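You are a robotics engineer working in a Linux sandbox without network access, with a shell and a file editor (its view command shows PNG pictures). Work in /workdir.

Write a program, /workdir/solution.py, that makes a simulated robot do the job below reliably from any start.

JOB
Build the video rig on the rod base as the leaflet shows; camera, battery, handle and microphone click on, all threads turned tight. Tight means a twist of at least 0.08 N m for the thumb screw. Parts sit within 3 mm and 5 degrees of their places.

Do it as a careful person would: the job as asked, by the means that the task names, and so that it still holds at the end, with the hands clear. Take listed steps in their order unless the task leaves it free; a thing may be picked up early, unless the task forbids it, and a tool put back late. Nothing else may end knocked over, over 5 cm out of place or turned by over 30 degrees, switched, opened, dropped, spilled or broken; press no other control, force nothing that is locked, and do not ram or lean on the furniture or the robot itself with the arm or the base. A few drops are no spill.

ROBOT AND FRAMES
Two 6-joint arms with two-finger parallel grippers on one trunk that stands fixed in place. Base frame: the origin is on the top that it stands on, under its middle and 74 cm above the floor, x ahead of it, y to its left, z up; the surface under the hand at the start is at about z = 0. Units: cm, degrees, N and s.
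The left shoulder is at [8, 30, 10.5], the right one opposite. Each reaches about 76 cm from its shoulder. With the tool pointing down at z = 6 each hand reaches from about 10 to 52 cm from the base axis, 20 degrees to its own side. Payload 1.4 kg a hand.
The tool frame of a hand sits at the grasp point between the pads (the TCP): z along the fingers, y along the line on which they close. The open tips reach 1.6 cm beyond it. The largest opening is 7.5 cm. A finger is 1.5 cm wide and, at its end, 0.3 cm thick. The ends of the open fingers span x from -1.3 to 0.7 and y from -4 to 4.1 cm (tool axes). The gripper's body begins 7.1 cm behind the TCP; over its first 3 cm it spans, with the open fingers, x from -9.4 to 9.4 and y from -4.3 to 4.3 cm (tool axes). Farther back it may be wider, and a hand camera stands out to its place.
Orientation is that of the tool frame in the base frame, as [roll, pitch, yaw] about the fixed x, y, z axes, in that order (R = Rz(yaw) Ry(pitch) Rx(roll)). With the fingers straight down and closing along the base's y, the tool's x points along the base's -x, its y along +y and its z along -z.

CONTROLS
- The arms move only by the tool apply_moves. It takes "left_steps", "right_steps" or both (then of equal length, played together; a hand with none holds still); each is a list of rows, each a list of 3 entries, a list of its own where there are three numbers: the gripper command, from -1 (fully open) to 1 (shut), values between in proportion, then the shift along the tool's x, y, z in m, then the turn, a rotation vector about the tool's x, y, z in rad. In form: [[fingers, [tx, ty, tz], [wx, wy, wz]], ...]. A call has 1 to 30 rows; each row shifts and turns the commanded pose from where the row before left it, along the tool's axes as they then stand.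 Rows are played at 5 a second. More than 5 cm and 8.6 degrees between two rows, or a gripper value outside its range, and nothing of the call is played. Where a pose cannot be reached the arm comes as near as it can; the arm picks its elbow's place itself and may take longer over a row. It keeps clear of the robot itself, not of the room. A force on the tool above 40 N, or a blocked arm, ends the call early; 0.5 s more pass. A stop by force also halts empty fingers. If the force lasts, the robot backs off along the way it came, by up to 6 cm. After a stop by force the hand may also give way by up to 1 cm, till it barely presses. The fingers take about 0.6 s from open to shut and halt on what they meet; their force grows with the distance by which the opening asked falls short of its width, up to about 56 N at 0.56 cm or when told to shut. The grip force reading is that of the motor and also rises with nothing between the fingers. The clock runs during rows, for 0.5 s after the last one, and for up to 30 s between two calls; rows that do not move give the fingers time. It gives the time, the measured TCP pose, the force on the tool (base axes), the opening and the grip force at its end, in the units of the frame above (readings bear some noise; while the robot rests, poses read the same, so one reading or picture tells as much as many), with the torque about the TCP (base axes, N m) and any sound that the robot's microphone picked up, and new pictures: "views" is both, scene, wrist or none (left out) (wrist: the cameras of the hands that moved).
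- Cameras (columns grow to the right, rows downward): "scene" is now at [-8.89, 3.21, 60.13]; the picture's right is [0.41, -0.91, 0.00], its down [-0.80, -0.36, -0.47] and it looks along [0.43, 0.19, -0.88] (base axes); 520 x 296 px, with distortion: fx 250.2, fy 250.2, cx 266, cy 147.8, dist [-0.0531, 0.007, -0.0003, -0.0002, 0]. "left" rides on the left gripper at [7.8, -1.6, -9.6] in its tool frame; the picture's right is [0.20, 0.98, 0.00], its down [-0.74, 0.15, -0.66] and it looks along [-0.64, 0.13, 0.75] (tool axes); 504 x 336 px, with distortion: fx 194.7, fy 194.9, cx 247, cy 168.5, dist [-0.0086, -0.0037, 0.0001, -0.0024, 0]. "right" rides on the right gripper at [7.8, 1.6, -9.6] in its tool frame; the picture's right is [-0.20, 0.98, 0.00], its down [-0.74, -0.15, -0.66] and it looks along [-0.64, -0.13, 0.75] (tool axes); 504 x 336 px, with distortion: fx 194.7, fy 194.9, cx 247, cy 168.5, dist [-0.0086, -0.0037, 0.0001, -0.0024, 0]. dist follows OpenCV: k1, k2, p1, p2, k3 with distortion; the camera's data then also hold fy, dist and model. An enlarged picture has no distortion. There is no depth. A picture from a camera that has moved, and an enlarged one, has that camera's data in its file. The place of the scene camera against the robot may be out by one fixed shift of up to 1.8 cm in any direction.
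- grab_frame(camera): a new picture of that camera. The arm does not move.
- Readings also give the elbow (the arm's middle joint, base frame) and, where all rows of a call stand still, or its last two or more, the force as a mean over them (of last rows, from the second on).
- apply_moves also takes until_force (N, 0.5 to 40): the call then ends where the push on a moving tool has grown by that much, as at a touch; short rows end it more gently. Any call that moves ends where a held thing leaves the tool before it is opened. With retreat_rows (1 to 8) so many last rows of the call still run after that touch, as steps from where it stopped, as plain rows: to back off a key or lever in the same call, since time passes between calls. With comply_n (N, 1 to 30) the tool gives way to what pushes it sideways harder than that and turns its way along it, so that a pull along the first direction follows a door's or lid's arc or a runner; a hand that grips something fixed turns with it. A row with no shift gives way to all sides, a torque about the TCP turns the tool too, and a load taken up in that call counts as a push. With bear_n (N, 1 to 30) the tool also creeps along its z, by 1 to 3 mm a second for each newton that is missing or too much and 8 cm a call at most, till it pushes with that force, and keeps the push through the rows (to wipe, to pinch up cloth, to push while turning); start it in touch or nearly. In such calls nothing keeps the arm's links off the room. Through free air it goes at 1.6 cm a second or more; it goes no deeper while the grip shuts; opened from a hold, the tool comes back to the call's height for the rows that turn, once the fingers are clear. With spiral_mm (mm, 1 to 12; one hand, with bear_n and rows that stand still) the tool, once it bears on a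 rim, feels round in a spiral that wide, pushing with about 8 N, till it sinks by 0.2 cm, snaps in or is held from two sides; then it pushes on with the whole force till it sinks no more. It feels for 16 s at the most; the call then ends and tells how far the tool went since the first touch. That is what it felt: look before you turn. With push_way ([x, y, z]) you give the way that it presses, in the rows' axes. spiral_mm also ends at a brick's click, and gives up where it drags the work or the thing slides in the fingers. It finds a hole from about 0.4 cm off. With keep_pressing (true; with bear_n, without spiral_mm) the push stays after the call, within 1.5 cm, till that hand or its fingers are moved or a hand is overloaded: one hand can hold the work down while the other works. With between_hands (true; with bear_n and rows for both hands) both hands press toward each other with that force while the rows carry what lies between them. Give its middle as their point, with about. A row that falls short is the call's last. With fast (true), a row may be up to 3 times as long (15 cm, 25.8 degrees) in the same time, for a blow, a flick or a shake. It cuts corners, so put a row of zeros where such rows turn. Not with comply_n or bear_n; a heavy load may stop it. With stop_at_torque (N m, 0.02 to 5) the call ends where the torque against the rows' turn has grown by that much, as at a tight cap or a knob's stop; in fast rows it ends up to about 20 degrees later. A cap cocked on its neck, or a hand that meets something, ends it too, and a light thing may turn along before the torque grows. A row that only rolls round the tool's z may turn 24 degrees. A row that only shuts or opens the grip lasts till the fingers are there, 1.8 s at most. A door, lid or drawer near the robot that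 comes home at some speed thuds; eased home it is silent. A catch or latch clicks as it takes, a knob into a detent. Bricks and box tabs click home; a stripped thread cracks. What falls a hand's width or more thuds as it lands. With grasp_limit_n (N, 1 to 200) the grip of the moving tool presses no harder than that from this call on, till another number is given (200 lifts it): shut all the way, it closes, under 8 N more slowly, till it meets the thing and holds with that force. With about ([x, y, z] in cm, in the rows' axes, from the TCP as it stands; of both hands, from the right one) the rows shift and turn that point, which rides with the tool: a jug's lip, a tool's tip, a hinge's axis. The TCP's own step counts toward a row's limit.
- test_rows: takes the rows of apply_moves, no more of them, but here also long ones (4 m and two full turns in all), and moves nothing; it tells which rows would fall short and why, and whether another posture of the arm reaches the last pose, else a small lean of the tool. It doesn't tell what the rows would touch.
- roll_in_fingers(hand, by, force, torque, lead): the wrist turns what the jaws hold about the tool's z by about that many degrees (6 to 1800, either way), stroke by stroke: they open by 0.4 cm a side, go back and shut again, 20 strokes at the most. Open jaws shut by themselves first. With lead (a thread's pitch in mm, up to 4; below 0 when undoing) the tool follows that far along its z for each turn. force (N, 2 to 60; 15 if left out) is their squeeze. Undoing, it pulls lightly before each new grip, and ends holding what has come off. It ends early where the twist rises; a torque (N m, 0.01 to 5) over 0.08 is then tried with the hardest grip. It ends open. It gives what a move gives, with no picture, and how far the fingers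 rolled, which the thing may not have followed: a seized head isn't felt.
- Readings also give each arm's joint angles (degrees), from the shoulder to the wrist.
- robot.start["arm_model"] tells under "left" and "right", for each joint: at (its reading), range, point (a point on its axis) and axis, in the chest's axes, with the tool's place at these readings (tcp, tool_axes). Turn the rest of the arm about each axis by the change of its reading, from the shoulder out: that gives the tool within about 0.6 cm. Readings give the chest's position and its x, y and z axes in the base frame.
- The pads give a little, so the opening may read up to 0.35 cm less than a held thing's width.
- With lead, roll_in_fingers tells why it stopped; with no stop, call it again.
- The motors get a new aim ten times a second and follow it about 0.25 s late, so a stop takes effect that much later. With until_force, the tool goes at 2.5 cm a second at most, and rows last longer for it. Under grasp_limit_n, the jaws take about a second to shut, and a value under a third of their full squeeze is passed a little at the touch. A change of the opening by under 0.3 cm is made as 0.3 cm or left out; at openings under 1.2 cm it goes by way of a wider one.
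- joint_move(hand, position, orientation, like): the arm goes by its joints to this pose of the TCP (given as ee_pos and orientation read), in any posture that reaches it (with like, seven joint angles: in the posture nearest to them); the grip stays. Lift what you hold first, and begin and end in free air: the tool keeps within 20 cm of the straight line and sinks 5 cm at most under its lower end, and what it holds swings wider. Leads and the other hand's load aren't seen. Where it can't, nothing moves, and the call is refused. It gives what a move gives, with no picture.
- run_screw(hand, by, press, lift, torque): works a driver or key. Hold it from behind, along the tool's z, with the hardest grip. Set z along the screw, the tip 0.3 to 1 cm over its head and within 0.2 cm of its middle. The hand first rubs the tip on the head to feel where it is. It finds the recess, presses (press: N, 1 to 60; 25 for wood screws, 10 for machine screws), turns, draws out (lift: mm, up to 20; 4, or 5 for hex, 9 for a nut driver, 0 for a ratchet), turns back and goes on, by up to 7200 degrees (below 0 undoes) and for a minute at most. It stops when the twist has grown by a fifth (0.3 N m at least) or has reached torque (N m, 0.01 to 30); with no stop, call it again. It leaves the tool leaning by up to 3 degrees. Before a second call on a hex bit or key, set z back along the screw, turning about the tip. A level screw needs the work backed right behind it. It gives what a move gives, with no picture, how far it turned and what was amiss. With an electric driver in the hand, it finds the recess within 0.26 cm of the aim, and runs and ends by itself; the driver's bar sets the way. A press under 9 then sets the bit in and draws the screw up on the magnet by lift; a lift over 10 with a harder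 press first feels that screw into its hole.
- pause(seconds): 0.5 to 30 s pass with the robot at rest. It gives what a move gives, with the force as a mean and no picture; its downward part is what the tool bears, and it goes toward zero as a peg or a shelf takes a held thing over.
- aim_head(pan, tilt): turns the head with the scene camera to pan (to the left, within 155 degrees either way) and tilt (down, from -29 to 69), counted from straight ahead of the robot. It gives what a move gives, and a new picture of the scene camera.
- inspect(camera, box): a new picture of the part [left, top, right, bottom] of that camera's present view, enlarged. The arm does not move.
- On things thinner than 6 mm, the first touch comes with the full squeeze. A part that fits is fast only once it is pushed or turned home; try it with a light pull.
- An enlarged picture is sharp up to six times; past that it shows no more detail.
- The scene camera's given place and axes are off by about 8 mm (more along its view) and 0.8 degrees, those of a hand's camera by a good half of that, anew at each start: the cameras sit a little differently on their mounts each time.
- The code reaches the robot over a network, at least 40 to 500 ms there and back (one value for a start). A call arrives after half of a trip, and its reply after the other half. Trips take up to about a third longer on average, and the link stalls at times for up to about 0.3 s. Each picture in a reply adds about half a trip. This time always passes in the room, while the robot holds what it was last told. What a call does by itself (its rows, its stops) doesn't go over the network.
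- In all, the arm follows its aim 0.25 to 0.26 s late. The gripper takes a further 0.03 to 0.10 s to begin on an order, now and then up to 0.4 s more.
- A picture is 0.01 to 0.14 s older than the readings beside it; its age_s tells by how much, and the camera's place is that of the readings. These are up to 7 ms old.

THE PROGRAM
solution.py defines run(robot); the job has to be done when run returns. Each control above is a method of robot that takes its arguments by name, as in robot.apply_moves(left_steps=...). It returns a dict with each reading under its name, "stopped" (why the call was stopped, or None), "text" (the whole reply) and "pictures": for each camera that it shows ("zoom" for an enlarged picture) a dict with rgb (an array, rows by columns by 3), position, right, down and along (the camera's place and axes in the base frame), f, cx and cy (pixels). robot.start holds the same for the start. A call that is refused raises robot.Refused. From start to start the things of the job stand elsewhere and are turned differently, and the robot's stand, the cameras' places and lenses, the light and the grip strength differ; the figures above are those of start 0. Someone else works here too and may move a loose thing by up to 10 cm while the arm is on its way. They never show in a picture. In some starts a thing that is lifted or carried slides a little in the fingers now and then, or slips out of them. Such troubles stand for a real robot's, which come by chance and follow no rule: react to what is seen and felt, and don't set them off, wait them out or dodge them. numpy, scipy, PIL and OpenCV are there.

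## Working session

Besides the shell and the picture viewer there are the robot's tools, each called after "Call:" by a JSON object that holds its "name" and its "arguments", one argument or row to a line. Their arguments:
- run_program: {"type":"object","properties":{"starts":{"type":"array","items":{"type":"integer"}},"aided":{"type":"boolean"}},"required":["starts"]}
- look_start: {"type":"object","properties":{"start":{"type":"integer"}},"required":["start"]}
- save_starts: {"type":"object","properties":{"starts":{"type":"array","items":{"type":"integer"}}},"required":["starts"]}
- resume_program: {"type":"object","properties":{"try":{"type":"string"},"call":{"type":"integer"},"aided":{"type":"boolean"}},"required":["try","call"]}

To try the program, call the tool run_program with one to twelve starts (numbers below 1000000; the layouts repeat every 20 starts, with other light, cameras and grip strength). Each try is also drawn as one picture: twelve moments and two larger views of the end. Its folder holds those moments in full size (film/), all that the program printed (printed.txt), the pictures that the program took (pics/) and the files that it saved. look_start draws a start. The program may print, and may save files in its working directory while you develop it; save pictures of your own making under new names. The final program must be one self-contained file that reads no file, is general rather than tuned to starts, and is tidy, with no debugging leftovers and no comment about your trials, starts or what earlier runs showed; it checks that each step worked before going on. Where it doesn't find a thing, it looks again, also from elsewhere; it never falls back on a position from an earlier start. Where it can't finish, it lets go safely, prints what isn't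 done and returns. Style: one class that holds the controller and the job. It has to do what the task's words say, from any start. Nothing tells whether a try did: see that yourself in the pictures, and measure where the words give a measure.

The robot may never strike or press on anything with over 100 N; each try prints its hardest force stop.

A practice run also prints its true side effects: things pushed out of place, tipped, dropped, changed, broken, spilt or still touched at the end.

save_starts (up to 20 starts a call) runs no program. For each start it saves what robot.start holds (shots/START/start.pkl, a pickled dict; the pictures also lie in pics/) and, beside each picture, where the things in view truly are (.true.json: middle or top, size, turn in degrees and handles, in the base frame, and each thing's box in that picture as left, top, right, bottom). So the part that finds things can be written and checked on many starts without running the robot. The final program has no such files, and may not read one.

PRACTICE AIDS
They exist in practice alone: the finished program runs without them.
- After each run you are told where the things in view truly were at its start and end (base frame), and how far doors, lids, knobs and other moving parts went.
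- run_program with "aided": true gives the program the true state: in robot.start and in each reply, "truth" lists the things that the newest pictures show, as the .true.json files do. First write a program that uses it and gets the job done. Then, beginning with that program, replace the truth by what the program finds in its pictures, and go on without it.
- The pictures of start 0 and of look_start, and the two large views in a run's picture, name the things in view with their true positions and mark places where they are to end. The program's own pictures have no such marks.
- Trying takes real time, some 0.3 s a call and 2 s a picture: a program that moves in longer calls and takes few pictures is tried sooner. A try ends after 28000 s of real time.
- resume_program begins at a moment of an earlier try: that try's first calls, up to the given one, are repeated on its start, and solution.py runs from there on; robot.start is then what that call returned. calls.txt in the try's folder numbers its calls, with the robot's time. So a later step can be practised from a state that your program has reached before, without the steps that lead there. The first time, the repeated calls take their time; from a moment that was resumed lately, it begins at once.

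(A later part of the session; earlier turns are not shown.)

```bash
cd /workdir; cat src/a_geo.py src/b_arm.py
```

```text
import itertools
from types import SimpleNamespace

import cv2
import numpy as np
from scipy.sparse import csr_matrix
from scipy.sparse.csgraph import dijkstra
from scipy.spatial import ConvexHull
from scipy.spatial.distance import cdist
from scipy.spatial.transform import Rotation

X, Y, Z = np.eye(3)

# Brightness, redness and blueness (logarithms, with the board as the reference), then their spreads.
PALETTE = {"board": (-0.05, 0.075, -0.19, 0.25, 0.04, 0.06), "table": (0.08, 0, -0.03, 0.08, 0.03, 0.04),
           "white": (0.25, 0, 0, 0.25, 0.04, 0.06), "steel": (-0.2, 0, 0, 0.45, 0.05, 0.07),
           "foam": (-0.7, 0, 0.02, 0.25, 0.05, 0.07),
           "dark": (-1.1, 0, -0.02, 0.4, 0.07, 0.1), "black": (-1.6, 0, 0, 0.5, 0.08, 0.1),
           "red": (-1, 1.05, -0.23, 0.5, 0.3, 0.15), "orange": (-0.5, 0.38, -0.8, 0.45, 0.12, 0.3),
           "green": (-0.8, -0.55, -0.35, 0.45, 0.2, 0.15), "blue": (-0.5, -0.41, 0.35, 0.4, 0.12, 0.12),
           "brown": (-0.7, 0.35, -0.31, 0.35, 0.08, 0.1)}
COLOURS = list(PALETTE)
LOOK_ALIKES = [("white", "steel"), ("foam", "dark", "black", "steel"), ("red", "brown"), ("orange", "brown"),
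               ("brown", "red", "orange"), ("green",), ("blue",)]


# ---------------------------------------------------------------- rigid motions

def unit(v):
    return v / (np.linalg.norm(v, axis=-1, keepdims=True) + 1e-12)


def turn(axis, angle):
    """Rotation matrices about a coordinate axis (0, 1 or 2), in radians."""
    angle = np.asarray(angle, float)
    i, j = (axis + 1) % 3, (axis + 2) % 3
    out = np.zeros(angle.shape + (3, 3))
    out[..., axis, axis] = 1
    out[..., i, i] = out[..., j, j] = np.cos(angle)
    out[..., j, i] = np.sin(angle)
    out[..., i, j] = -np.sin(angle)
    return out


def frame(position=(0, 0, 0), axes=np.eye(3)):
    position, axes = np.asarray(position, float), np.asarray(axes, float)
    out = np.zeros(np.broadcast_shapes(position.shape[:-1], axes.shape[:-2]) + (4, 4))
    out[..., :3, :3], out[..., :3, 3], out[..., 3, 3] = axes, position, 1
    return out


def inverse(pose):
    back = np.swapaxes(pose[..., :3, :3], -1, -2)
    return frame(-(back @ pose[..., :3, 3:])[..., 0], back)


def carry(pose, points):
    """Points (n, 3) taken through one pose or a stack of poses."""
    return points @ np.swapaxes(pose[..., :3, :3], -1, -2) + pose[..., None, :3, 3]


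def shifted(pose, by):
    return frame(pose[..., :3, 3] + by, pose[..., :3, :3])


def from_twist(twist):
    return frame(twist[..., :3], Rotation.from_rotvec(twist[..., 3:]).as_matrix())


def to_twist(pose):
    return np.concatenate([pose[..., :3, 3], Rotation.from_matrix(pose[..., :3, :3]).as_rotvec()], -1)


def apart(a, b):
    """The distance in cm and the angle in degrees between poses."""
    cosine = (np.sum(a[..., :3, :3] * b[..., :3, :3], (-1, -2)) - 1) / 2
    return np.linalg.norm(a[..., :3, 3] - b[..., :3, 3], axis=-1), np.degrees(np.arccos(np.clip(cosine, -1, 1)))


def adjoint(pose):
    out = np.zeros((6, 6))
    out[:3, :3] = out[3:, 3:] = pose[:3, :3]
    out[:3, 3:] = np.cross(pose[:3, 3], pose[:3, :3], axis=0)
    return out


def spread(shift, degrees):
    """Covariance of a pose from standard deviations in cm and degrees."""
    return np.diag(np.r_[np.broadcast_to(shift, 3), np.radians(np.broadcast_to(degrees, 3))] ** 2)


# ---------------------------------------------------------------- shapes

def solid(points, colour, rounding=0.0, rings=()):
    """A convex solid, grown by a rounding radius, with the rims of its holes as rings."""
    points = np.asarray(points, float)
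    hull = ConvexHull(points)
    normals = hull.equations[:, :3]
    edges = []
    for face, (corners, others) in enumerate(zip(hull.simplices, hull.neighbors)):
        for k, other in enumerate(others):
            bend = normals[face] @ normals[other]
            if other > face and bend < 0.9999:
                a, b = points[np.delete(corners, k)]
                edges.append((a, b, normals[face], normals[other], bend < 0.8 and rounding < 0.3, rounding))
    for ring, normal in rings:
        edges += [(a, b, normal, normal, True, 0.0) for a, b in zip(ring, np.roll(ring, -1, 0))]
    planes = hull.equations[np.unique(hull.equations.round(4) + 0.0, axis=0, return_index=True)[1]]
    middle = (points.min(0) + points.max(0)) / 2
    return SimpleNamespace(points=points, colour=colour, rounding=rounding, edges=edges,
                           faces=points[hull.simplices], face_normals=normals,
                           normals=planes[:, :3], offsets=rounding - planes[:, 3], middle=middle,
                           half=np.ptp(points, axis=0) / 2 + rounding,
                           radius=np.linalg.norm(points - middle, axis=1).max() + rounding)


def corners(xs, ys, zs):
    return np.array(list(itertools.product(*[np.atleast_1d(s) for s in (xs, ys, zs)])), float)


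def both(half, middle=0.0):
    return middle - half, middle + half


def box(xs, ys, zs, colour, rounding=0.0, rings=()):
    inner = [(low + rounding, high - rounding) for low, high in (xs, ys, zs)]
    return solid(corners(*inner), colour, rounding, rings)


def circle(middle, radius, axis, sides=24):
    angle = (np.arange(sides) + 0.5) * 2 * np.pi / sides
    u, v = np.eye(3)[(axis + 1) % 3], np.eye(3)[(axis + 2) % 3]
    return np.asarray(middle) + 1.003 * radius * (np.outer(np.cos(angle), u) + np.outer(np.sin(angle), v))


def drum(axis, profile, colour, middle=(0, 0, 0), rings=()):
    """A solid of revolution from (place along the axis, radius) pairs."""
    points = [circle(np.array(middle) + along * np.eye(3)[axis], radius, axis) for along, radius in profile]
    return solid(np.vstack(points), colour, 0.0, rings)


def rectangle(xs, ys, z):
    return corners(xs, ys, z)[[0, 1, 3, 2]]


def foot(half_x, ys, top, colour, depth=0.6, chamfer=0.3):
    """The chamfered plug under a part that clicks on."""
    tip = corners(both(half_x - chamfer), (ys[0] + chamfer, ys[1] - chamfer), top - depth)
    return solid(np.vstack([corners(both(half_x), ys, (top - depth + chamfer, top)), tip]), colour)


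def shape(solids, step=0.25):
    """Solids joined to one rigid shape, with their edges cut into short pieces."""
    rows = []
    for owner, part in enumerate(solids):
        for a, b, left, right, crease, rounding in part.edges:
            length = np.linalg.norm(b - a)
            count = max(1, round(length / max(step, length / 60)))
            for share in (np.arange(count) + 0.5) / count:
                rows.append(np.r_[a + share * (b - a), (b - a) / length, left, right,
                                  crease, rounding, length / count, owner])
    rows = np.array(rows)
    points = np.vstack([part.points for part in solids])
    middle = (points.min(0) + points.max(0)) / 2
    return SimpleNamespace(solids=solids, points=points, middle=middle, skin=skin(solids), templates={},
                           radius=max(np.linalg.norm(s.points - middle, axis=1).max() + s.rounding for s in solids),
                           at=rows[:, :3], along=rows[:, 3:6], left=rows[:, 6:9], right=rows[:, 9:12],
                           crease=rows[:, 12] > 0, rounding=rows[:, 13], length=rows[:, 14],
                           owner=rows[:, 15].astype(int))


def skin(solids, count=500):
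    """Points spread over the surface of solids, with their normals and colours."""
    faces = np.vstack([part.faces + part.rounding * part.face_normals[:, None] for part in solids])
    normals = np.vstack([part.face_normals for part in solids])
    owner = np.concatenate([np.full(len(part.faces), k) for k, part in enumerate(solids)])
    area = np.linalg.norm(np.cross(faces[:, 1] - faces[:, 0], faces[:, 2] - faces[:, 0]), axis=1)
    weight = np.cumsum(area / np.sqrt(np.bincount(owner, area))[owner])
    face = np.searchsorted(weight, (np.arange(count) + 0.5) / count * weight[-1])
    mix = np.random.default_rng(0).dirichlet(np.ones(3), count)
    return SimpleNamespace(at=np.einsum("ij,ijk->ik", mix, faces[face]), normal=normals[face], owner=owner[face],
                           colour=np.array([COLOURS.index(part.colour) for part in solids])[owner[face]])


def facing(model, eye):
    """The surface points of a model that show well from the eye."""
    spots = select(model.skin, np.sum(unit(eye - model.skin.at) * model.skin.normal, 1) > 0.35)
    return select(spots, ~hidden(model, eye, spots.at, spots.owner, 0.0))


def hidden(model, eye, points, owner=None, margin=-0.03):
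    """Which points the model hides from the eye, all in the model's frame."""
    out = np.zeros(len(points), bool)
    rays = points - eye
    reach = np.linalg.norm(rays, axis=1)
    for index, part in enumerate(model.solids):
        to_middle = part.middle - eye
        ahead = np.clip(rays @ to_middle / reach, 0, reach)
        near = to_middle @ to_middle - 2 * ahead * (rays @ to_middle) / reach + ahead ** 2
        near = (near < (part.radius + margin) ** 2) & ~out
        if owner is not None:
            near &= owner != index
        if not near.any():
            continue
        slope = rays[near] @ part.normals.T
        slope[np.abs(slope) < 1e-9] = 1e-9
        cross = (part.offsets + margin - part.normals @ eye) / slope
        enter = np.where(slope < 0, cross, 0).max(1)
        out[near] = enter < np.where(slope > 0, cross, 1).min(1).clip(max=1)
    return out


def gaps(model, points, radii, cap):
    """The room between balls and a model, in the model's frame, up to a cap."""
    out = np.full(len(points), float(cap))
    for part in model.solids:
        room = np.linalg.norm(np.maximum(np.abs(points - part.middle) - part.half, 0), axis=1) - radii
        near = np.flatnonzero(room < cap)
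        sunk = (points[near] @ part.normals.T - part.offsets).max(1)
        out[near] = np.minimum(out[near], np.where(sunk > 0, np.maximum(room[near], sunk - radii[near]),
                                                   sunk - radii[near]))
    return out


def outline(model, eye):
    """The edge pieces of a model that show from the eye: points, directions and outward sides."""
    to_eye = eye - model.at
    left = np.einsum("ij,ij->i", to_eye, model.left) > model.rounding
    right = np.einsum("ij,ij->i", to_eye, model.right) > model.rounding
    rim = left != right
    keep = np.flatnonzero(rim | (model.crease & left))
    rim, mean = rim[keep], unit(model.left[keep] + model.right[keep])
    side = unit(np.cross(model.along[keep], to_eye[keep]))
    side *= np.where(np.einsum("ij,ij->i", side, mean) < 0, -1, 1)[:, None]
    points = model.at[keep] + model.rounding[keep, None] * np.where(rim[:, None], side, mean)
    seen = ~hidden(model, eye, points, model.owner[keep])
    keep = keep[seen]
    return SimpleNamespace(at=points[seen], along=model.along[keep], side=side[seen], rim=rim[seen],
                           length=model.length[keep], owner=model.owner[keep])


def select(record, keep):
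    return SimpleNamespace(**{key: value[keep] for key, value in vars(record).items()})


# ---------------------------------------------------------------- pictures

def make_view(picture):
    """A picture without lens distortion, with its camera's given pose."""
    rgb, f = np.asarray(picture["rgb"], np.uint8), float(picture["f"])
    centre = np.array([picture["cx"], picture["cy"]], float) - 0.5
    if picture.get("dist") is not None:
        lens = np.array([[f, 0, centre[0]], [0, picture.get("fy", f), centre[1]], [0, 0, 1]])
        plain = np.array([[f, 0, centre[0]], [0, f, centre[1]], [0, 0, 1]])
        grid = cv2.initUndistortRectifyMap(lens, np.asarray(picture["dist"], float), None, plain,
                                           rgb.shape[1::-1], cv2.CV_32FC1)
        rgb = cv2.remap(rgb, *grid, cv2.INTER_CUBIC, borderMode=cv2.BORDER_REPLICATE)
    axes = np.array([picture["right"], picture["down"], picture["along"]], float).T
    return SimpleNamespace(image=rgb.astype(np.float32), f=f, centre=centre, size=np.array(rgb.shape[1::-1]),
                           given=frame(picture["position"], Rotation.from_matrix(axes).as_matrix()),
                           edge_maps=None, colours=None)


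def project(view, points):
    return view.centre + view.f * points[..., :2] / np.maximum(points[..., 2:], 0.5)


def in_picture(view, pixels, border=3):
    return np.all((pixels > border) & (pixels < view.size - 1 - border), -1)


def edge_maps(view):
    """For eight edge directions, each pixel's distance to the nearest such edge."""
    if view.edge_maps is None:
        soft = cv2.GaussianBlur(np.log(view.image + 25), (0, 0), 1.0)
        dx, dy = (cv2.Sobel(soft, cv2.CV_32F, *order) / 8 for order in ((1, 0), (0, 1)))
        best = (dx ** 2 + dy ** 2).argmax(2)[..., None]
        dx, dy = (np.take_along_axis(d, best, 2)[..., 0] for d in (dx, dy))
        edges = cv2.Canny((dx * 1000).astype(np.int16), (dy * 1000).astype(np.int16), 22, 45, L2gradient=True) > 0
        angle = np.arctan2(dy, dx) * 8 / np.pi
        view.edge_maps = np.stack([cv2.distanceTransform(
            np.uint8(~(edges & (np.abs((angle - k + 4) % 8 - 4) < 1))), cv2.DIST_L2, 3) for k in range(8)])
    return view.edge_maps


def pieces_in_view(view, model, pose, blocked=None, most=400):
    """Visible edge pieces of a model at a pose in the camera's frame, evenly thinned."""
    pieces = outline(model, inverse(pose)[:3, 3])
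    points = carry(pose, pieces.at)
    pieces.pixel = project(view, points)
    run = project(view, points + 0.01 * pieces.along @ pose[:3, :3].T) - pieces.pixel
    out = project(view, points + 0.01 * pieces.side @ pose[:3, :3].T) - pieces.pixel
    normal = unit(run[:, ::-1] * [1, -1])
    pieces.normal = normal * np.where(np.sum(normal * out, 1) < 0, -1, 1)[:, None]
    pieces.span = np.linalg.norm(run, axis=1) * 100 * pieces.length
    pieces.depth = points[:, 2]
    keep = in_picture(view, pieces.pixel) & (pieces.depth > 3)
    if blocked is not None and keep.any():
        keep[keep] = ~blocked(points[keep])
    pieces = select(pieces, keep)
    if len(pieces.span):
        total = np.cumsum(pieces.span)
        marks = np.arange(total[0] / 2, total[-1], max(3, total[-1] / most))
        pieces = select(pieces, np.unique(np.searchsorted(total, marks)))
        pieces.span = np.full(len(pieces.at), total[-1] / len(pieces.at))
    return pieces


def edge_candidates(view, pieces, reach):
    """Places and contrasts of the edges met along each piece's normal."""
    steps = np.arange(-reach - 2, reach + 2.5, 1.0)
    along = pieces.normal[:, ::-1] * [1, -1]
    profile = 0
    for aside in (-2, -1, 0, 1, 2):
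        at = (pieces.pixel + aside * along)[:, None] + steps[:, None] * pieces.normal[:, None]
        profile = profile + cv2.remap(view.image, at.astype(np.float32), None, cv2.INTER_LINEAR,
                                      borderMode=cv2.BORDER_REPLICATE) / 5
    change = profile[:, 2:] - profile[:, :-2]
    slope = np.linalg.norm(change, axis=2)
< truncated lines 320-336 >
...e picture's edges."""
    pieces = select(pieces, np.linspace(0, len(pieces.at) - 1, min(120, len(pieces.at))).astype(int))
    maps = edge_maps(view)
    kind = np.round(np.arctan2(pieces.normal[:, 1], pieces.normal[:, 0]) * 8 / np.pi).astype(int) % 8
    values, vectors = np.linalg.eigh(cov)
    root = vectors * np.sqrt(values.clip(0))
    rates = pixel_rates(view, pose, pieces) @ root
    width = np.sqrt(np.mean(np.sum(rates ** 2, 1)))
    draws = np.vstack([np.zeros(6), 1.3 * rng.standard_normal((1500, 6))])
    for scale in (0.35, 0.22, 0.13, 0.08, 0.05):
        pixels = project(view, carry(pose @ from_twist(draws @ root.T), pieces.at))
        column, row = np.moveaxis(np.clip(pixels + 0.5, 0, view.size - 1).astype(int), -1, 0)
        blur = max(1.5, scale * width)
        score = np.mean(1 / (1 + (maps[kind, row, column] / blur) ** 2), 1) - 0.004 * np.sum(draws ** 2, 1)
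        best = draws[np.argsort(-score)[:25]]
        draws = np.vstack([best, np.repeat(best, 24, 0) + 1.3 * scale * rng.standard_normal((600, 6))])
    return root @ best[0]


def track(view, model, pose, cov, rng, blocked=None):
    """Fit a model to a picture from a prior pose in the camera's frame.

    Gives the pose, the picture's information about it, and the share of edges that were found.
    """
    pieces = pieces_in_view(view, model, pose, blocked)
    if len(pieces.at) < 12:
        return None
    rates = pixel_rates(view, pose, pieces)
    width = np.sqrt(np.mean(np.sum(rates @ cov * rates, 1)))
    twist = coarse_search(view, pieces, pose, cov, rng) if width > 2.5 else np.zeros(6)
    prior = np.linalg.inv(cov + 1e-10 * np.eye(6))
    for blurs in ((np.clip(0.25 * width, 3, 6), 3, 2.2), (2.2, 1.5, 1.1), (1.1, 0.8, 0.8)):
        now = pose @ from_twist(twist)
        pieces = pieces_in_view(view, model, now, blocked)
        if len(pieces.at) < 12:
            return None
        place, contrast = edge_candidates(view, pieces, int(2.5 * blurs[0]) + 3)
        rates = pixel_rates(view, now, pieces)
        slack = 0.02 * view.f / pieces.depth
        noise = (0.4 ** 2 + slack ** 2) * max(1.0, len(slack) / 25)
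        step = np.zeros(6)
        for blur in np.repeat(blurs, 2):
            miss = place - (rates @ step)[:, None]
            chance = contrast * np.exp(-0.5 * miss ** 2 / (blur ** 2 + slack ** 2)[:, None])
            total = chance.sum(1)
            found = total / (total + 0.12)
            error = np.sum(chance * place, 1) / (total + 1e-9)
            weighted = rates.T * (found / noise)
            info, pull = weighted @ rates, weighted @ error
            step = np.linalg.solve(info + prior, pull - prior @ twist)
        twist = to_twist(from_twist(twist) @ from_twist(step))
    return SimpleNamespace(pose=pose @ from_twist(twist), twist=twist, info=info, pull=pull - info @ step,
                           share=float(np.mean(found) / 0.85), count=len(found),
                           support=float(np.sum((found - 0.4) * pieces.span * np.where(pieces.rim, 1, 0.3))),
                           surprise=float(twist @ prior @ twist), pieces=pieces, found=found)


def colour_maps(view):
    """For each colour of the palette, how well each pixel matches it."""
    if view.colours is None:
        level = np.log(cv2.GaussianBlur(view.image, (0, 0), 0.7) / view.board + 0.06) - np.log(1.06)
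        level = np.stack([level.mean(2), level[..., 0] - level[..., 1] + 0.075, level[..., 2] - level[..., 1] - 0.19])
        table = np.float32(list(PALETTE.values()))[..., None, None]
        near = np.stack([(1 + np.sum(((level - row[:3]) / row[3:]) ** 2, 0) / 6) ** -3 for row in table])
        behind = near[0] + 0.04 + np.multiply.outer(np.float32([2 * (name != "white") for name in PALETTE]), near[1])
        view.colours = np.ascontiguousarray(near / (near + behind), np.float32)
    return view.colours


def look_up(view, maps, kinds, points):
    column, row = np.moveaxis(np.clip(project(view, points) + 0.5, 0, view.size - 1).astype(int), -1, 0)
    return maps[kinds, row, column]


def colour_match(view, model, pose, blocked=None):
    """How well the picture shows the model's colours at a pose in the camera's frame."""
    spots = facing(model, inverse(pose)[:3, 3])
    points = carry(pose, spots.at)
    keep = in_picture(view, project(view, points))
    if blocked is not None and keep.any():
        keep[keep] = ~blocked(points[keep])
    return float(look_up(view, colour_maps(view), spots.colour[keep], points[keep]).mean()) if keep.any() else 0.0


def thinned(record, count, weight=None):
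    total = np.cumsum(np.ones(len(record.at)) if weight is None else weight)
    return select(record, np.searchsorted(total, (np.arange(count) + 0.5) / count * total[-1]))


def template(model, eye):
    """Some edge pieces and surface points that show from about this eye."""
    key = tuple(np.round(8 * unit(eye - model.middle))) + (round(2 * np.log(np.linalg.norm(eye - model.middle))),)
    if key not in model.templates:
        pieces = outline(model, eye)
        model.templates[key] = thinned(pieces, 60, pieces.length), thinned(facing(model, eye), 50)
    return model.templates[key]


def lowest(model, axes):
    return min((part.points @ axes[2]).min() - part.rounding for part in model.solids)


def guesses(view, camera, model, key, rests, spots, floor, count):
    """The best resting poses of a model whose key solid lies over one of the spots (n, 2).

    camera is the camera's pose and floor gives the height of the surface under spots.
    """
    back, edges, colours = inverse(camera), edge_maps(view), colour_maps(view)
    anchor, found = model.solids[key].middle, []
    for down in rests:
        tipped = Rotation.align_vectors([-Z], [down])[0].as_matrix()
        places = np.c_[spots, floor(spots) + anchor @ tipped[2] - lowest(model, tipped)]
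        seen = carry(back, places)
        near = cv2.dilate(colours[COLOURS.index(model.solids[key].colour)], np.ones((3, 3)),
                          iterations=max(1, int(0.3 * view.f / np.median(seen[:, 2]))))
        likely = look_up(view, near[None], 0, seen) > 0.65
        places = places[likely & in_picture(view, project(view, seen))]
        cells = np.unique(np.floor(places[:, :2] / 10), axis=0, return_inverse=True)[1].ravel()
        for cell in np.unique(cells):
            here = places[cells == cell]
            middle, seen = here.mean(0), carry(back, here)[:, None]
            blur = max(1.5, 0.25 * view.f / seen[:, 0, 2].mean())
            for yaw in np.linspace(0, 2 * np.pi, int(np.clip(7 * model.radius, 20, 48)), endpoint=False):
                axes = turn(2, yaw) @ tipped
                pieces, patches = template(model, anchor + (camera[:3, 3] - middle) @ axes)
                into = (back[:3, :3] @ axes).T
                points = (pieces.at - anchor) @ into
                run = np.subtract(*project(view, seen.mean(0) + [points + 0.01 * pieces.along @ into, points]))
                kinds = np.round(np.arctan2(run[:, 0], -run[:, 1]) * 8 / np.pi).astype(int) % 8
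                score = (np.mean(1 / (1 + (look_up(view, edges, kinds, seen + points) / blur) ** 2), 1)
                         * look_up(view, colours, patches.colour, seen + (patches.at - anchor) @ into).mean(1))
                found.append((score.max(), frame(here[score.argmax()] - axes @ anchor, axes)))
    best = []
    for score, pose in sorted(found, key=lambda entry: -entry[0]):
        if len(best) < count and all(np.linalg.norm(carry(pose, model.points) - carry(other, model.points), axis=1).max()
                                     > 0.5 * model.radius for _, other in best):
            best.append((score, pose))
    return best


def about_middle(model, pose, shift, degrees):
    """Covariance of a model's own twist from spreads along and about the world's axes at its middle."""
    change = adjoint(frame(model.middle, pose[:3, :3].T))
    return change @ spread(shift, degrees) @ change.T


# ---------------------------------------------------------------- the robot's build

HANDS = ("left", "right")
SIDE = {"left": 1, "right": -1}
UPPER_ARM, FOREARM, WRIST_LINK, FOREARM_BEND = 26.4, 25.23, 7.4, np.radians(13.77)
FOREARM_ARCH = np.array([[0], [1.3], [1.2], [0.95], [0.7], [0.47], [0.24]])
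WRIST_TO_TCP = np.array([4.4, 0, 16.6])
LOWER = np.radians([-143, -83, 24, -83, -83, -113])
UPPER = np.radians([143, 113, 168, 83, 83, 113])
FRICTION_LAG = np.radians([0.28, 0.25, 0.25, 0.22, 0.2, 0.15])
BACKLASH = np.radians([0.13, 0, 0, 0, 0, 0])
SAG_PER_NEWTON_METRE = np.radians([0, 0.06, 0.06, 0.4, 0.45, 0])
YIELD_PER_NEWTON_METRE = 1 / np.array([80, 80, 80, 10, 10, 10]) + SAG_PER_NEWTON_METRE
LINK_WEIGHTS = np.array([12.8, 9.8, 4.4, 3.9, 5.4])
GIVE = spread(0.06, 0.12)
WIDEST = 7.5

# Sections of a finger: z, then x of its back and front, then y of its inner and outer face.
FINGER = np.array([(1.6, -0.24, 0.59, 0, 0.21), (0.3, -1.46, 0.77, -0.03, 0.38), (-1.2, -2.72, 0.76, 0.04, 0.63),
                   (-4, -5, 0.81, 0.16, 1.74), (-5.5, -10, 0.8, 0.3, 2.4)])


def parked(hand):
    return np.radians([120 * SIDE[hand], 25, 65, 55, 0, 0])


def raised(joints):
    """The same swing and roll with the hand held high."""
    return joints * [1, 0, 0, 0, 0, 1] + np.radians([0, 10, 70, 65, 0, 0])


def skeleton(hand, joints):
    """A point on each joint's axis, the axes, and the tool's pose, in the robot's base frame."""
    swing, shoulder, elbow, pitch, yaw, roll = np.moveaxis(joints, -1, 0)
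    plane = turn(2, swing)
    points = [np.broadcast_to([6, 30 * SIDE[hand], 10.5], plane.shape[:-1])]
    points.append(points[0] + 2 * plane[..., 0])
    for length, slope in ((UPPER_ARM, shoulder), (FOREARM, shoulder + elbow - FOREARM_BEND),
                          (WRIST_LINK, shoulder + elbow + pitch)):
        link = plane @ turn(1, slope)
        points.append(points[-1] + length * link[..., 2])
    axes = link @ turn(0, yaw) @ turn(2, roll)
    directions = [plane[..., 2]] + 3 * [plane[..., 1]] + [link[..., 0], axes[..., 2]]
    return np.stack(points + points[-1:], -2), np.stack(directions, -2), frame(points[-1] + axes @ WRIST_TO_TCP, axes)


def solve_arm(hand, tool):
    """Joint angles for tool poses in the robot's base frame."""
    axes = tool[..., :3, :3]
    wrist = tool[..., :3, 3] - axes @ WRIST_TO_TCP - [6, 30 * SIDE[hand], 10.5]
    swing = np.arctan2(wrist[..., 1], wrist[..., 0])
    rest = turn(2, -swing) @ axes
    slope = (np.arctan2(rest[..., 0, 2], rest[..., 2, 2]) + 0.5) % (2 * np.pi) - 0.5
    out = np.hypot(wrist[..., 0], wrist[..., 1]) - 2 - WRIST_LINK * np.sin(slope)
    up = wrist[..., 2] - WRIST_LINK * np.cos(slope)
    bend = np.arccos(np.clip((out ** 2 + up ** 2 - UPPER_ARM ** 2 - FOREARM ** 2) / (2 * UPPER_ARM * FOREARM), -1, 1))
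    shoulder = np.arctan2(out, up) - np.arctan2(FOREARM * np.sin(bend), UPPER_ARM + FOREARM * np.cos(bend))
    elbow = bend + FOREARM_BEND
    return np.stack([swing, shoulder, elbow, slope - shoulder - elbow, -np.arcsin(np.clip(rest[..., 1, 2], -1, 1)),
                     np.arctan2(rest[..., 1, 0], rest[..., 1, 1])], -1)


def leeway(joints):
    """Degrees left to the nearest joint limit."""
    return np.degrees(np.minimum(joints - LOWER, UPPER - joints).min(-1))


def sag(hand, joints):
    """How far the links hang below the motors' readings under their own weight."""
    points, directions, tool = skeleton(hand, joints)
    middles = np.concatenate([(points[..., 1:4, :] + points[..., 2:5, :]) / 2,
                              carry(tool, np.array([(-4.4, 0, -11.6), (-3.4, 0, -6.6)]))], -2)
    levers = middles[..., None, :, :] - points[..., None, :]
    torques = np.sum(np.cross(levers, -Z) * directions[..., None, :], -1) * np.triu(np.ones((6, 5)), -1)
    return torques @ LINK_WEIGHTS / 100 * SAG_PER_NEWTON_METRE


def lags_for(hand, joints, point, force):
    """How far beyond a posture the motors must aim to push with a force at a point of the tool."""
    points, directions, tool = skeleton(hand, joints)
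    levers = carry(tool, point[None]) - points
    return np.cross(directions, levers) @ force / 100 * YIELD_PER_NEWTON_METRE


def fingers_shape(opening):
    """The two fingers as the hand's camera sees them: outlines only."""
    sections = [corners(row[1:3], row[3:] + opening / 2, row[0]) for row in FINGER[:4]]
    solids = [solid(np.vstack(pair) * [1, side, 1], "dark") for side in (1, -1) for pair in zip(sections, sections[1:])]
    for part in solids:
        part.edges = [edge[:4] + (False, 0.0) for edge in part.edges if edge[0][2] != edge[1][2] or edge[0][2] > 1.5]
    return shape(solids, 0.1)


def gripper_balls():
    """Balls that fill the shut gripper: middle, radius, and the shift along y for each cm of opening."""
    balls = []
    for z in (1.47, 1.1, 0.65, 0.1, -0.6, -1.4, -2.3, -3.3, -4.5, -5.7):
        back, front, inner, outer = (np.interp(-z, -FINGER[:, 0], FINGER[:, k]) for k in range(1, 5))
        radius = (outer - inner) / 2 + 0.02
        back -= np.interp(z, (-4.5, -3.3, 1.5), (0.6, 0.8, 0.0))
        for x in np.linspace(back + radius, front - radius, int((front - back) / (0.35 + 1.3 * radius)) + 2):
            balls += [(x, side * (inner + radius), z, radius, side / 2) for side in (1, -1)]
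    balls += [(x, y, -7.1, 1.6, 0) for x in (-8.2, -5.6, -3, -0.4) for y in (-3.1, 0, 3.1)]
    balls += [(-4.4, 0, z, 3.4, 0) for z in (-10.5, -13.5, -16.6)]
    return np.array(balls + [(0.5, 0, -11, 1.4, 0), (3, 0, -11, 1.4, 0), (5.5, 0, -11, 1.6, 0)])


GRIPPER = gripper_balls()


def hand_balls(hand, opening):
    """Middles and radii of the balls of a hand with its camera, in the tool's frame."""
    middles = GRIPPER[:, :3] + np.multiply.outer(opening, GRIPPER[:, 4])[..., None] * Y
    lens = np.broadcast_to([8.3, -1.7 * SIDE[hand], -10.3], middles.shape[:-2] + (1, 3))
    return np.concatenate([middles, lens], -2), np.r_[GRIPPER[:, 3], 2.1]


def arm_balls(hand, joints):
    """Middles and radii of the balls of an arm, from the shoulder out, and the tool's pose."""
    points, directions, tool = skeleton(hand, joints)
    links = [points[..., k, None, :] + np.outer(shares, np.ones(3)) * np.diff(points, axis=-2)[..., k, None, :]
             for k, shares in ((1, np.arange(7) / 7), (2, np.arange(7) / 7), (3, (0, 0.5)))]
    links[1] = links[1] + np.cross(links[1][..., 1:2, :] - links[1][..., :1, :], directions[..., 2:3, :]) * FOREARM_ARCH
    motor = points[..., 4:5, :] - np.array([[4.5], [7.3]]) * directions[..., 4:5, :]
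    radii = np.r_[5.5, [4.3] * 6, 5.2, 4.5, [3.4] * 5, 4.2, 4.0, 3.9, 3.9]
    return np.concatenate(links + [motor], -2), radii, tool


def stand_shape():
    """The post of the head and the feet of the arms."""
    solids = [drum(2, [(0, 6), (70, 6)], "dark", (-2, 0, 0))]
    for side in (1, -1):
        solids += [box((1.5, 10.5), both(10.5, 30 * side), (0, 2.2), "dark"),
                   drum(2, [(0, 5.5), (7, 5.5)], "dark", (6, 30 * side, 0))]
    return shape(solids, 5)
```

```bash
cd /workdir; cat src/c_parts.py
```

```text
# ---------------------------------------------------------------- the rig

# The world's frame lies on the table under the middle of the rod base, with y toward the rig's front.
# Each part is modelled the way it stands on the finished rig.
BOARD = ((-10, 20.85), (-35.42, 48.42), (0, 0.8))
SCREW_BLOCKS = [(13, 1, 2.13), (13, 6.5, 2.13)]
MICROPHONE_BLOCK = (16, -10.5, 1.5)

# Where parts can stand in their holders.
SEATS = {"green": [frame((13, 15.2, 1.1))], "orange": [frame((13, 20.8, 1.1))],
         "screw": [frame((x, y, top + 0.34)) for x, y, top in SCREW_BLOCKS],
         "microphone": [frame(MICROPHONE_BLOCK, turn(2, yaw)) for yaw in (0, np.pi)]}
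SEAT_DEPTHS = {"green": 1.9, "orange": 1.9, "screw": 1.0, "microphone": 0.6}

# Each part and its kind, in the order in which they are told apart best.
PARTS = {"green filter": "green", "orange filter": "orange", "camera": "camera", "hood": "hood", "battery": "battery",
         "handle": "handle", "lens support": "support", "microphone": "microphone", "rod 1": "rod", "rod 2": "rod",
         "thumb screw 1": "screw", "thumb screw 2": "screw"}
EITHER_WAY = turn(2, [0, np.pi])
RESTING, SEATED = ((0.3, 0.3, 0.1), (6, 6, 7)), ((0.12, 0.12, 0.1), 1.0)


def floor_height(spots, rim=0.3):
    (near, far), (right, left), (_, top) = BOARD
    return top * ((np.abs(spots[..., 0] - (near + far) / 2) < (far - near) / 2 + rim)
                  & (np.abs(spots[..., 1] - (left + right) / 2) < (left - right) / 2 + rim))


def surface_height(spots):
    """The height of the table, the board or the rod base under spots."""
    return np.where((np.abs(spots[..., 0]) < 4.6) & (np.abs(spots[..., 1]) < 9), 4.8, floor_height(spots))


def window(xs, y, zs):
    return corners(xs, y, zs)[[0, 1, 3, 2]]


def walls(floor):
    """The edges round the floor of a recess, each of which shows where its wall does."""
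    return [(np.array([a + 0.5 * unit(b - a), b - 0.5 * unit(b - a)]), unit(floor.mean(0) - (a + b) / 2))
            for a, b in zip(floor, np.roll(floor, -1, 0))]


def bench_shape():
    """The rod base and the work board with its holders."""
    rings = []
    for half, ys in ((1.75, (-1.25, 5.25)), (1.85, (-7.65, -4.55))):
        rings += [(rectangle(both(half), ys, 4.8), Z)] + walls(rectangle(both(half), ys, 4.25))
    for x in (-3, 3):
        rings += [(circle((x, 7.4, 4.8), 0.26, 2, 12), Z), (circle((x, 9, 3), 0.78, 1), Y)]
    x, y, top = MICROPHONE_BLOCK
    solids = [box(both(4.6), both(9), (0.8, 4.8), "dark", 0, rings), box(*BOARD, "board"),
              box(both(5.8), (-8.5, 8), (0.8, 1.15), "dark", 0.15), box((8.8, 17.2), (13, 23), (0.8, 2.93), "dark", 0.1),
              box(both(1.6, x), both(2, y), (0.8, top), "dark", 0.08, [(rectangle(both(0.85, x), both(0.9, y), top), Z)])]
    solids += [box(both(1.2, x), both(1.2, y), (0.8, top), "dark", 0.08, [(circle((x, y, top), 0.34, 2, 12), Z)])
               for x, y, top in SCREW_BLOCKS]
    return shape(solids + [box((2.77, 10), both(0.39, y), (0.8, 1.9), "dark", 0.15) for y in (33, 43)])


def keep_out_shape():
    """The room around the leaflet and the leads."""
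    leaflet = np.vstack([corners((25.5, 50), (-20, 34), (0, 1)), corners((40, 50), (-20, 34), 28)])
    return shape([solid(leaflet, "white"), box((-8, 30), (-50, -38.5), (0, 1.2), "white"),
                  box((-8, 30), (52.5, 61), (0, 1.2), "white")], 5)


def pinches(middle, closing, width, cost=0.0, depths=(0.9, 0.1)):
    """Grasps across a width from all round: the tool's poses in the part's frame, widths and costs."""
    first = unit(np.cross(closing, Y if abs(closing[1]) < 0.9 else X))
    out = []
    for angle, flip, depth in itertools.product(np.radians(np.arange(0, 360, 7.5)), (1, -1), depths):
        ahead = np.cos(angle) * first + np.sin(angle) * np.cross(closing, first)
        axes = np.c_[np.cross(flip * closing, ahead), flip * closing, ahead]
        out.append((frame(np.array(middle) - depth * ahead, axes), width, cost + 0.5 * depth + 4 * max(0, depth - 1)))
    return out


def round_pinches(middle, width, cost=0.0, depths=(0.9,)):
    """Grasps across a barrel that lies along y, coming at it from the side."""
    every = [grasp for angle in np.radians(np.arange(0, 180, 15))
             for grasp in pinches(middle, turn(1, angle) @ X, width, cost, depths)]
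    return [grasp for grasp in every if np.isclose(abs(grasp[0][1, 2]), np.sin(np.radians([0, 15, 30, 45]))).any()]


def kind_of_part(solids, key, rests, falls, grasps, spins=np.eye(3)[None], unsteady=0.0, clearance=1.1, axis=None,
                 faintest=0.5):
    """A kind of part: its shape, the solid to look for, the ways it lies, its grasps and its symmetry."""
    model = shape(solids)
    poses, widths, costs = (np.array(column) for column in zip(*grasps))
    middles, radii = hand_balls("left", widths + 0.3)
    free = np.ones(len(poses), bool)
    for back in (0, 1, 2.5):
        points = carry(poses[free] @ frame((0, 0, -back)), middles[free])
        room = gaps(model, points.reshape(-1, 3), np.tile(radii, len(points)), 0.1)
        free[free] = room.reshape(len(points), -1).min(1) > 0
    return SimpleNamespace(model=model, key=key, rests=rests, falls=falls, grasps=poses[free], widths=widths[free],
                           costs=costs[free], unsteady=unsteady, opening=lambda width: np.minimum(width + clearance, WIDEST),
                           spins=frame(axes=spins), axis=axis, faintest=faintest,
                           hull=np.vstack([thinned(model.skin, 50).at, model.points[ConvexHull(model.points).vertices][::2]]))


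def looseness(kind, pose, shift, degrees):
    """Covariance of a part's pose; a turn that changes nothing is left out."""
    kept = np.ones(6) if kind.axis is None else 1 - np.eye(6)[3 + kind.axis]
    return about_middle(kind.model, pose, shift, degrees) * np.outer(kept, kept)


def rod_kind():
    solids = [drum(1, [(-7, 0.63), (-6.88, 0.75), (6.88, 0.75), (7, 0.63)], "steel")]
    grasps = [grasp for y, cost in ((0, 0.3), (1.5, 0), (-1.5, 0), (3, 0.5), (-3, 0.5))
              for grasp in pinches((0, y, 0), X, 1.5, cost, (1.0, 1.2))]
    spins = np.vstack([turn(1, angle) @ EITHER_WAY for angle in np.radians((0, 15, -15, 30, -30))])
    return kind_of_part(solids, 0, [-Z], [], [grasp for grasp in grasps if grasp[0][2, 2] < -0.5], spins, axis=1, faintest=0.35)


def screw_kind():
    solids = [drum(2, [(0.23, 0.9), (0.29, 0.96), (1.34, 0.96), (1.4, 0.9)], "red"),
              drum(2, [(-0.34, 0.48), (0.23, 0.48)], "red"), drum(2, [(-1.3, 0.23), (-0.34, 0.23)], "steel")]
    grasps = pinches((0, 0, 0.85), Y, 1.9, 0, (1.0, 1.25))
    grasps += [grasp for grasp in pinches((0, 0, -1.12), Y, 0.46, 0.5, (1.1, 1.25)) if abs(grasp[0][2, 2]) < 0.4]
    return kind_of_part(solids, 0, [X], [unit(X - 0.42 * Z), Z], grasps, turn(2, np.radians(np.arange(0, 360, 15))), axis=2)


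def support_kind():
    rings = [(circle((x, 0.9 * y, 1.3), 0.79, 1), y * Y) for x in (-3, 3) for y in (-1, 1)]
    solids = [box(both(4.3), both(0.9), (0, 2.6), "red", 0.12, rings), box(both(1.38), both(0.59), (2.4, 4), "black", 0.15)]
    grasps = pinches((0, 0, 1.7), Y, 1.8, 0, (0.7, 1.1)) + pinches((0, 0, 3.3), X, 2.76, 2, (1.0,))
    return kind_of_part(solids, 0, [-Z], [Y, X], grasps, EITHER_WAY)


def hood_kind():
    bores = [(circle((x, 0, 1.3), 0.8, 1), -Y) for x in (-3, 3)]
    slots = [(rectangle(both(3.62), both(0.39, y), 9.85), Z) for y in (0.87, 2.67)]
    flare = np.vstack([corners(both(4.08), 3.53, (2.63, 9.7)), corners(both(5.34), 6.34, (2.24, 10.41))])
    solids = [box(both(4.3), (0, 4.2), (0, 2.6), "dark", 0.05, bores),
              box(both(4.08), (0, 3.53), (2.6, 9.85), "black", 0, slots + [(window(both(2.85), 0, (3.6, 9.07)), -Y)]),
              solid(flare, "black")]
    grasps = [grasp for grasp in pinches((0, 3.17, 9.9), Y, 6.34, 0, (0.1,)) if grasp[0][2, 2] < -0.6]
    return kind_of_part(solids, 1, [-Z], [-Y, Y, X, -X], grasps)


def filter_kind(colour):
    rings = [(window(both(2.93), 0.3 * y, (0.68, 6.32)), y * Y) for y in (-1, 1)] + walls(window(both(2.93), 0, (0.68, 6.32)))
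    plate = np.vstack([corners(both(3.5), both(0.3), (0.2, 7.03)), corners(both(3.3), both(0.1), 0)])
    solids = [box(both(1.6), both(0.3), (6.8, 9.4), colour, 0.03), solid(plate, colour, 0, rings)]
    grasps = pinches((0, 0, 8.5), Y, 0.6, 0, (0.6,)) + pinches((0, 0, 8.5), X, 3.2, 1, (0.6,))
    return kind_of_part(solids, 0, [Y], [], [grasp for grasp in grasps if grasp[0][2, 2] < 0.1], EITHER_WAY, 0, 0.7)


def camera_kind():
    vents = [(window(2.8, both(0.115, y), (4.8, 6)), X) for y in np.arange(-2.935, -0.9, 0.5)]
    solids = [box(both(2.8), both(3.6), (0, 6.6), "white", 0.5, vents)]
    solids += [drum(1, [(a, 2.4), (b, 2.4)], colour, (0, 0, 3.35))
               for a, b, colour in ((3.6, 9.98, "black"), (9.98, 10.57, "orange"), (10.57, 11.3, "black"))]
    solids += [foot(1.72, (-2.02, 4.4), 0, "dark"), box(both(2.08), (-3.61, -3.5), (2, 5.77), "dark"),
               box(both(1.58), both(2.2), (6.6, 7.18), "dark", 0.08, [(rectangle(both(0.96), both(1.68), 7.18), Z)])]
    grasps = [grasp for y, cost in ((4.9, 1.5), (6, 2.2), (7.3, 3.5), (8.6, 6)) for grasp in round_pinches((0, y, 3.35), 4.8, cost)]
    return kind_of_part(solids, 1, [-X, -Z], [X], grasps + pinches((0, 2.2, 4.2), X, 5.6, 0, (0.1,)))


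def battery_kind():
    solids = [box(both(2.6), both(2), (0, 7), "blue", 0.4), foot(1.8, both(1.52), 0, "dark", 0.6, 0.25)]
    grasps = [grasp for z, cost in ((3.5, 0), (5.3, 0.3)) for closing, width in ((X, 5.2), (Y, 4))
              for grasp in pinches((0, 0, z), closing, width, cost)]
    return kind_of_part(solids, 0, [X, Y, -Z], [Z], grasps, EITHER_WAY)


def handle_kind():
    solids = [box(both(1.19), both(4.8), (2.8, 4.8), "brown", 0.6), box(both(1.3), both(2), (0, 0.41), "dark", 0.08),
              box(both(0.76), both(0.91), (0.3, 2.9), "dark", 0.15), foot(0.9, both(1.6), 0, "dark", 0.6, 0.25),
              box(both(1.18), both(1.28), (4.75, 5.4), "dark", 0.08, [(rectangle(both(0.85), both(0.87), 5.4), Z)])]
    grasps = pinches((0, 0, 3.8), X, 2.38)
    for y in (-3, 3):
        grasps += pinches((0, y, 3.8), Z, 2, 1.5, (0.9, 0.4)) + pinches((0, y, 3.8), X, 2.38, 1, (0.6,))
    return kind_of_part(solids, 0, [X, -Z], [Z], grasps, EITHER_WAY, 2.0)


def microphone_kind():
    axis = (0, 0, 2.47)
    solids = [drum(1, [(-5.26, 0.98), (0.09, 0.98)], "black", axis),
              drum(1, [(0.09, 0.98), (0.43, 1.35), (3.47, 1.35), (3.97, 0.84)], "foam", axis),
              box(both(0.6), both(1.1), (0.39, 1.48), "red", 0.15), box(both(1.02), both(1.11), (0, 0.36), "dark", 0.08),
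              foot(0.81, both(0.87), 0, "dark", 0.6, 0.23)]
    grasps = [grasp for y, width, cost in ((-1.2, 1.96, 0), (-2.1, 1.96, 0.3), (-3.1, 1.96, 0.7), (-4.1, 1.96, 1.5), (2.2, 2.7, 2))
              for grasp in round_pinches((0, y, 2.47), width, cost, (0.9, 1.2))]
    return kind_of_part(solids, 1, [X, -X], [-Z, Z], grasps)


# The leaflet's steps in order: the part's kind, what carries it, its place on that, and the way it comes in from.
STEPS = {
    "far rod": ("rod", "bench", (3, 10.5, 3), 5.5 * Y),
    "near rod": ("rod", "bench", (-3, 10.5, 3), 5.5 * Y),
    "far thumb screw": ("screw", "bench", (3, 7.4, 5.2), 0.9 * Z),
    "near thumb screw": ("screw", "bench", (-3, 7.4, 5.2), 0.9 * Z),
    "lens support": ("support", "bench", (0, 11.4, 1.7), 7.0 * Y),
    "camera": ("camera", "bench", (0, 0.8, 4.8), 0.6 * Z),
    "hood": ("hood", "bench", (0, 13.7, 1.7), 3.8 * Y),
    "green filter": ("green", "hood", (0, 0.87, 2.85), 7.0 * Z),
    "orange filter": ("orange", "hood", (0, 2.67, 2.85), 7.0 * Z),
    "battery": ("battery", "bench", (0, -6.1, 4.8), 0.6 * Z),
    "handle": ("handle", "camera", (0, 0, 7.18), 0.6 * Z),
    "microphone": ("microphone", "handle", (0, 0, 5.4), 0.6 * Z),
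}

# Where the fingertips press a part that clicks on, and how far apart they stand for that.
PRESS_POINTS = {"camera": ((0, 0.8, 7.18), 0.0), "battery": ((0, 0, 7), 0.0), "handle": ((0, 0, 5.4), 0.0),
                "microphone": ((0, -0.55, 3.35), 0.9)}
FINGERTIP = np.array([0.17, 0, 1.6])


def kinds_of_parts():
    return {"rod": rod_kind(), "screw": screw_kind(), "support": support_kind(), "camera": camera_kind(),
            "hood": hood_kind(), "green": filter_kind("green"), "orange": filter_kind("orange"),
            "battery": battery_kind(), "handle": handle_kind(), "microphone": microphone_kind()}


APPROACH, REGRASP, HANDOVER = 4.0, 4.0, 0.5


def make_place(pose, out=Z, depth=0.0, **more):
    """Where a part may be put: the way out of there, how deep it sits, and how steeply the tool must point down."""
    plain = dict(final=False, cost=0.0, steepness=0.5, lean=0, carrier="bench", offset=pose, step=None)
    return SimpleNamespace(pose=pose, out=out, depth=depth, way=(depth + 1.5) * out, **{**plain, **more})


def place_costs(place):
    return np.where(place.room > 0.02, place.reach + 0.2 / place.room.clip(0.02, 0.5) - 0.4, np.inf)


def room_between(giver, giving, taking, openings):
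    """The room between two open hands on one part, also as they back away from it."""
    (first, radii), (second, _) = map(hand_balls, (giver, HANDS[giver == "left"]), openings)
    radii, least = 1.1 * radii, np.inf
    for first_back, second_back in ((0, 0), (1.5, 0), (0, 1.5)):
        between = cdist(carry(giving, first - first_back * Z), carry(taking, second - second_back * Z))
        least = min(least, (between - radii - radii[:, None]).min())
        if least < 0:
            break
    return least
```

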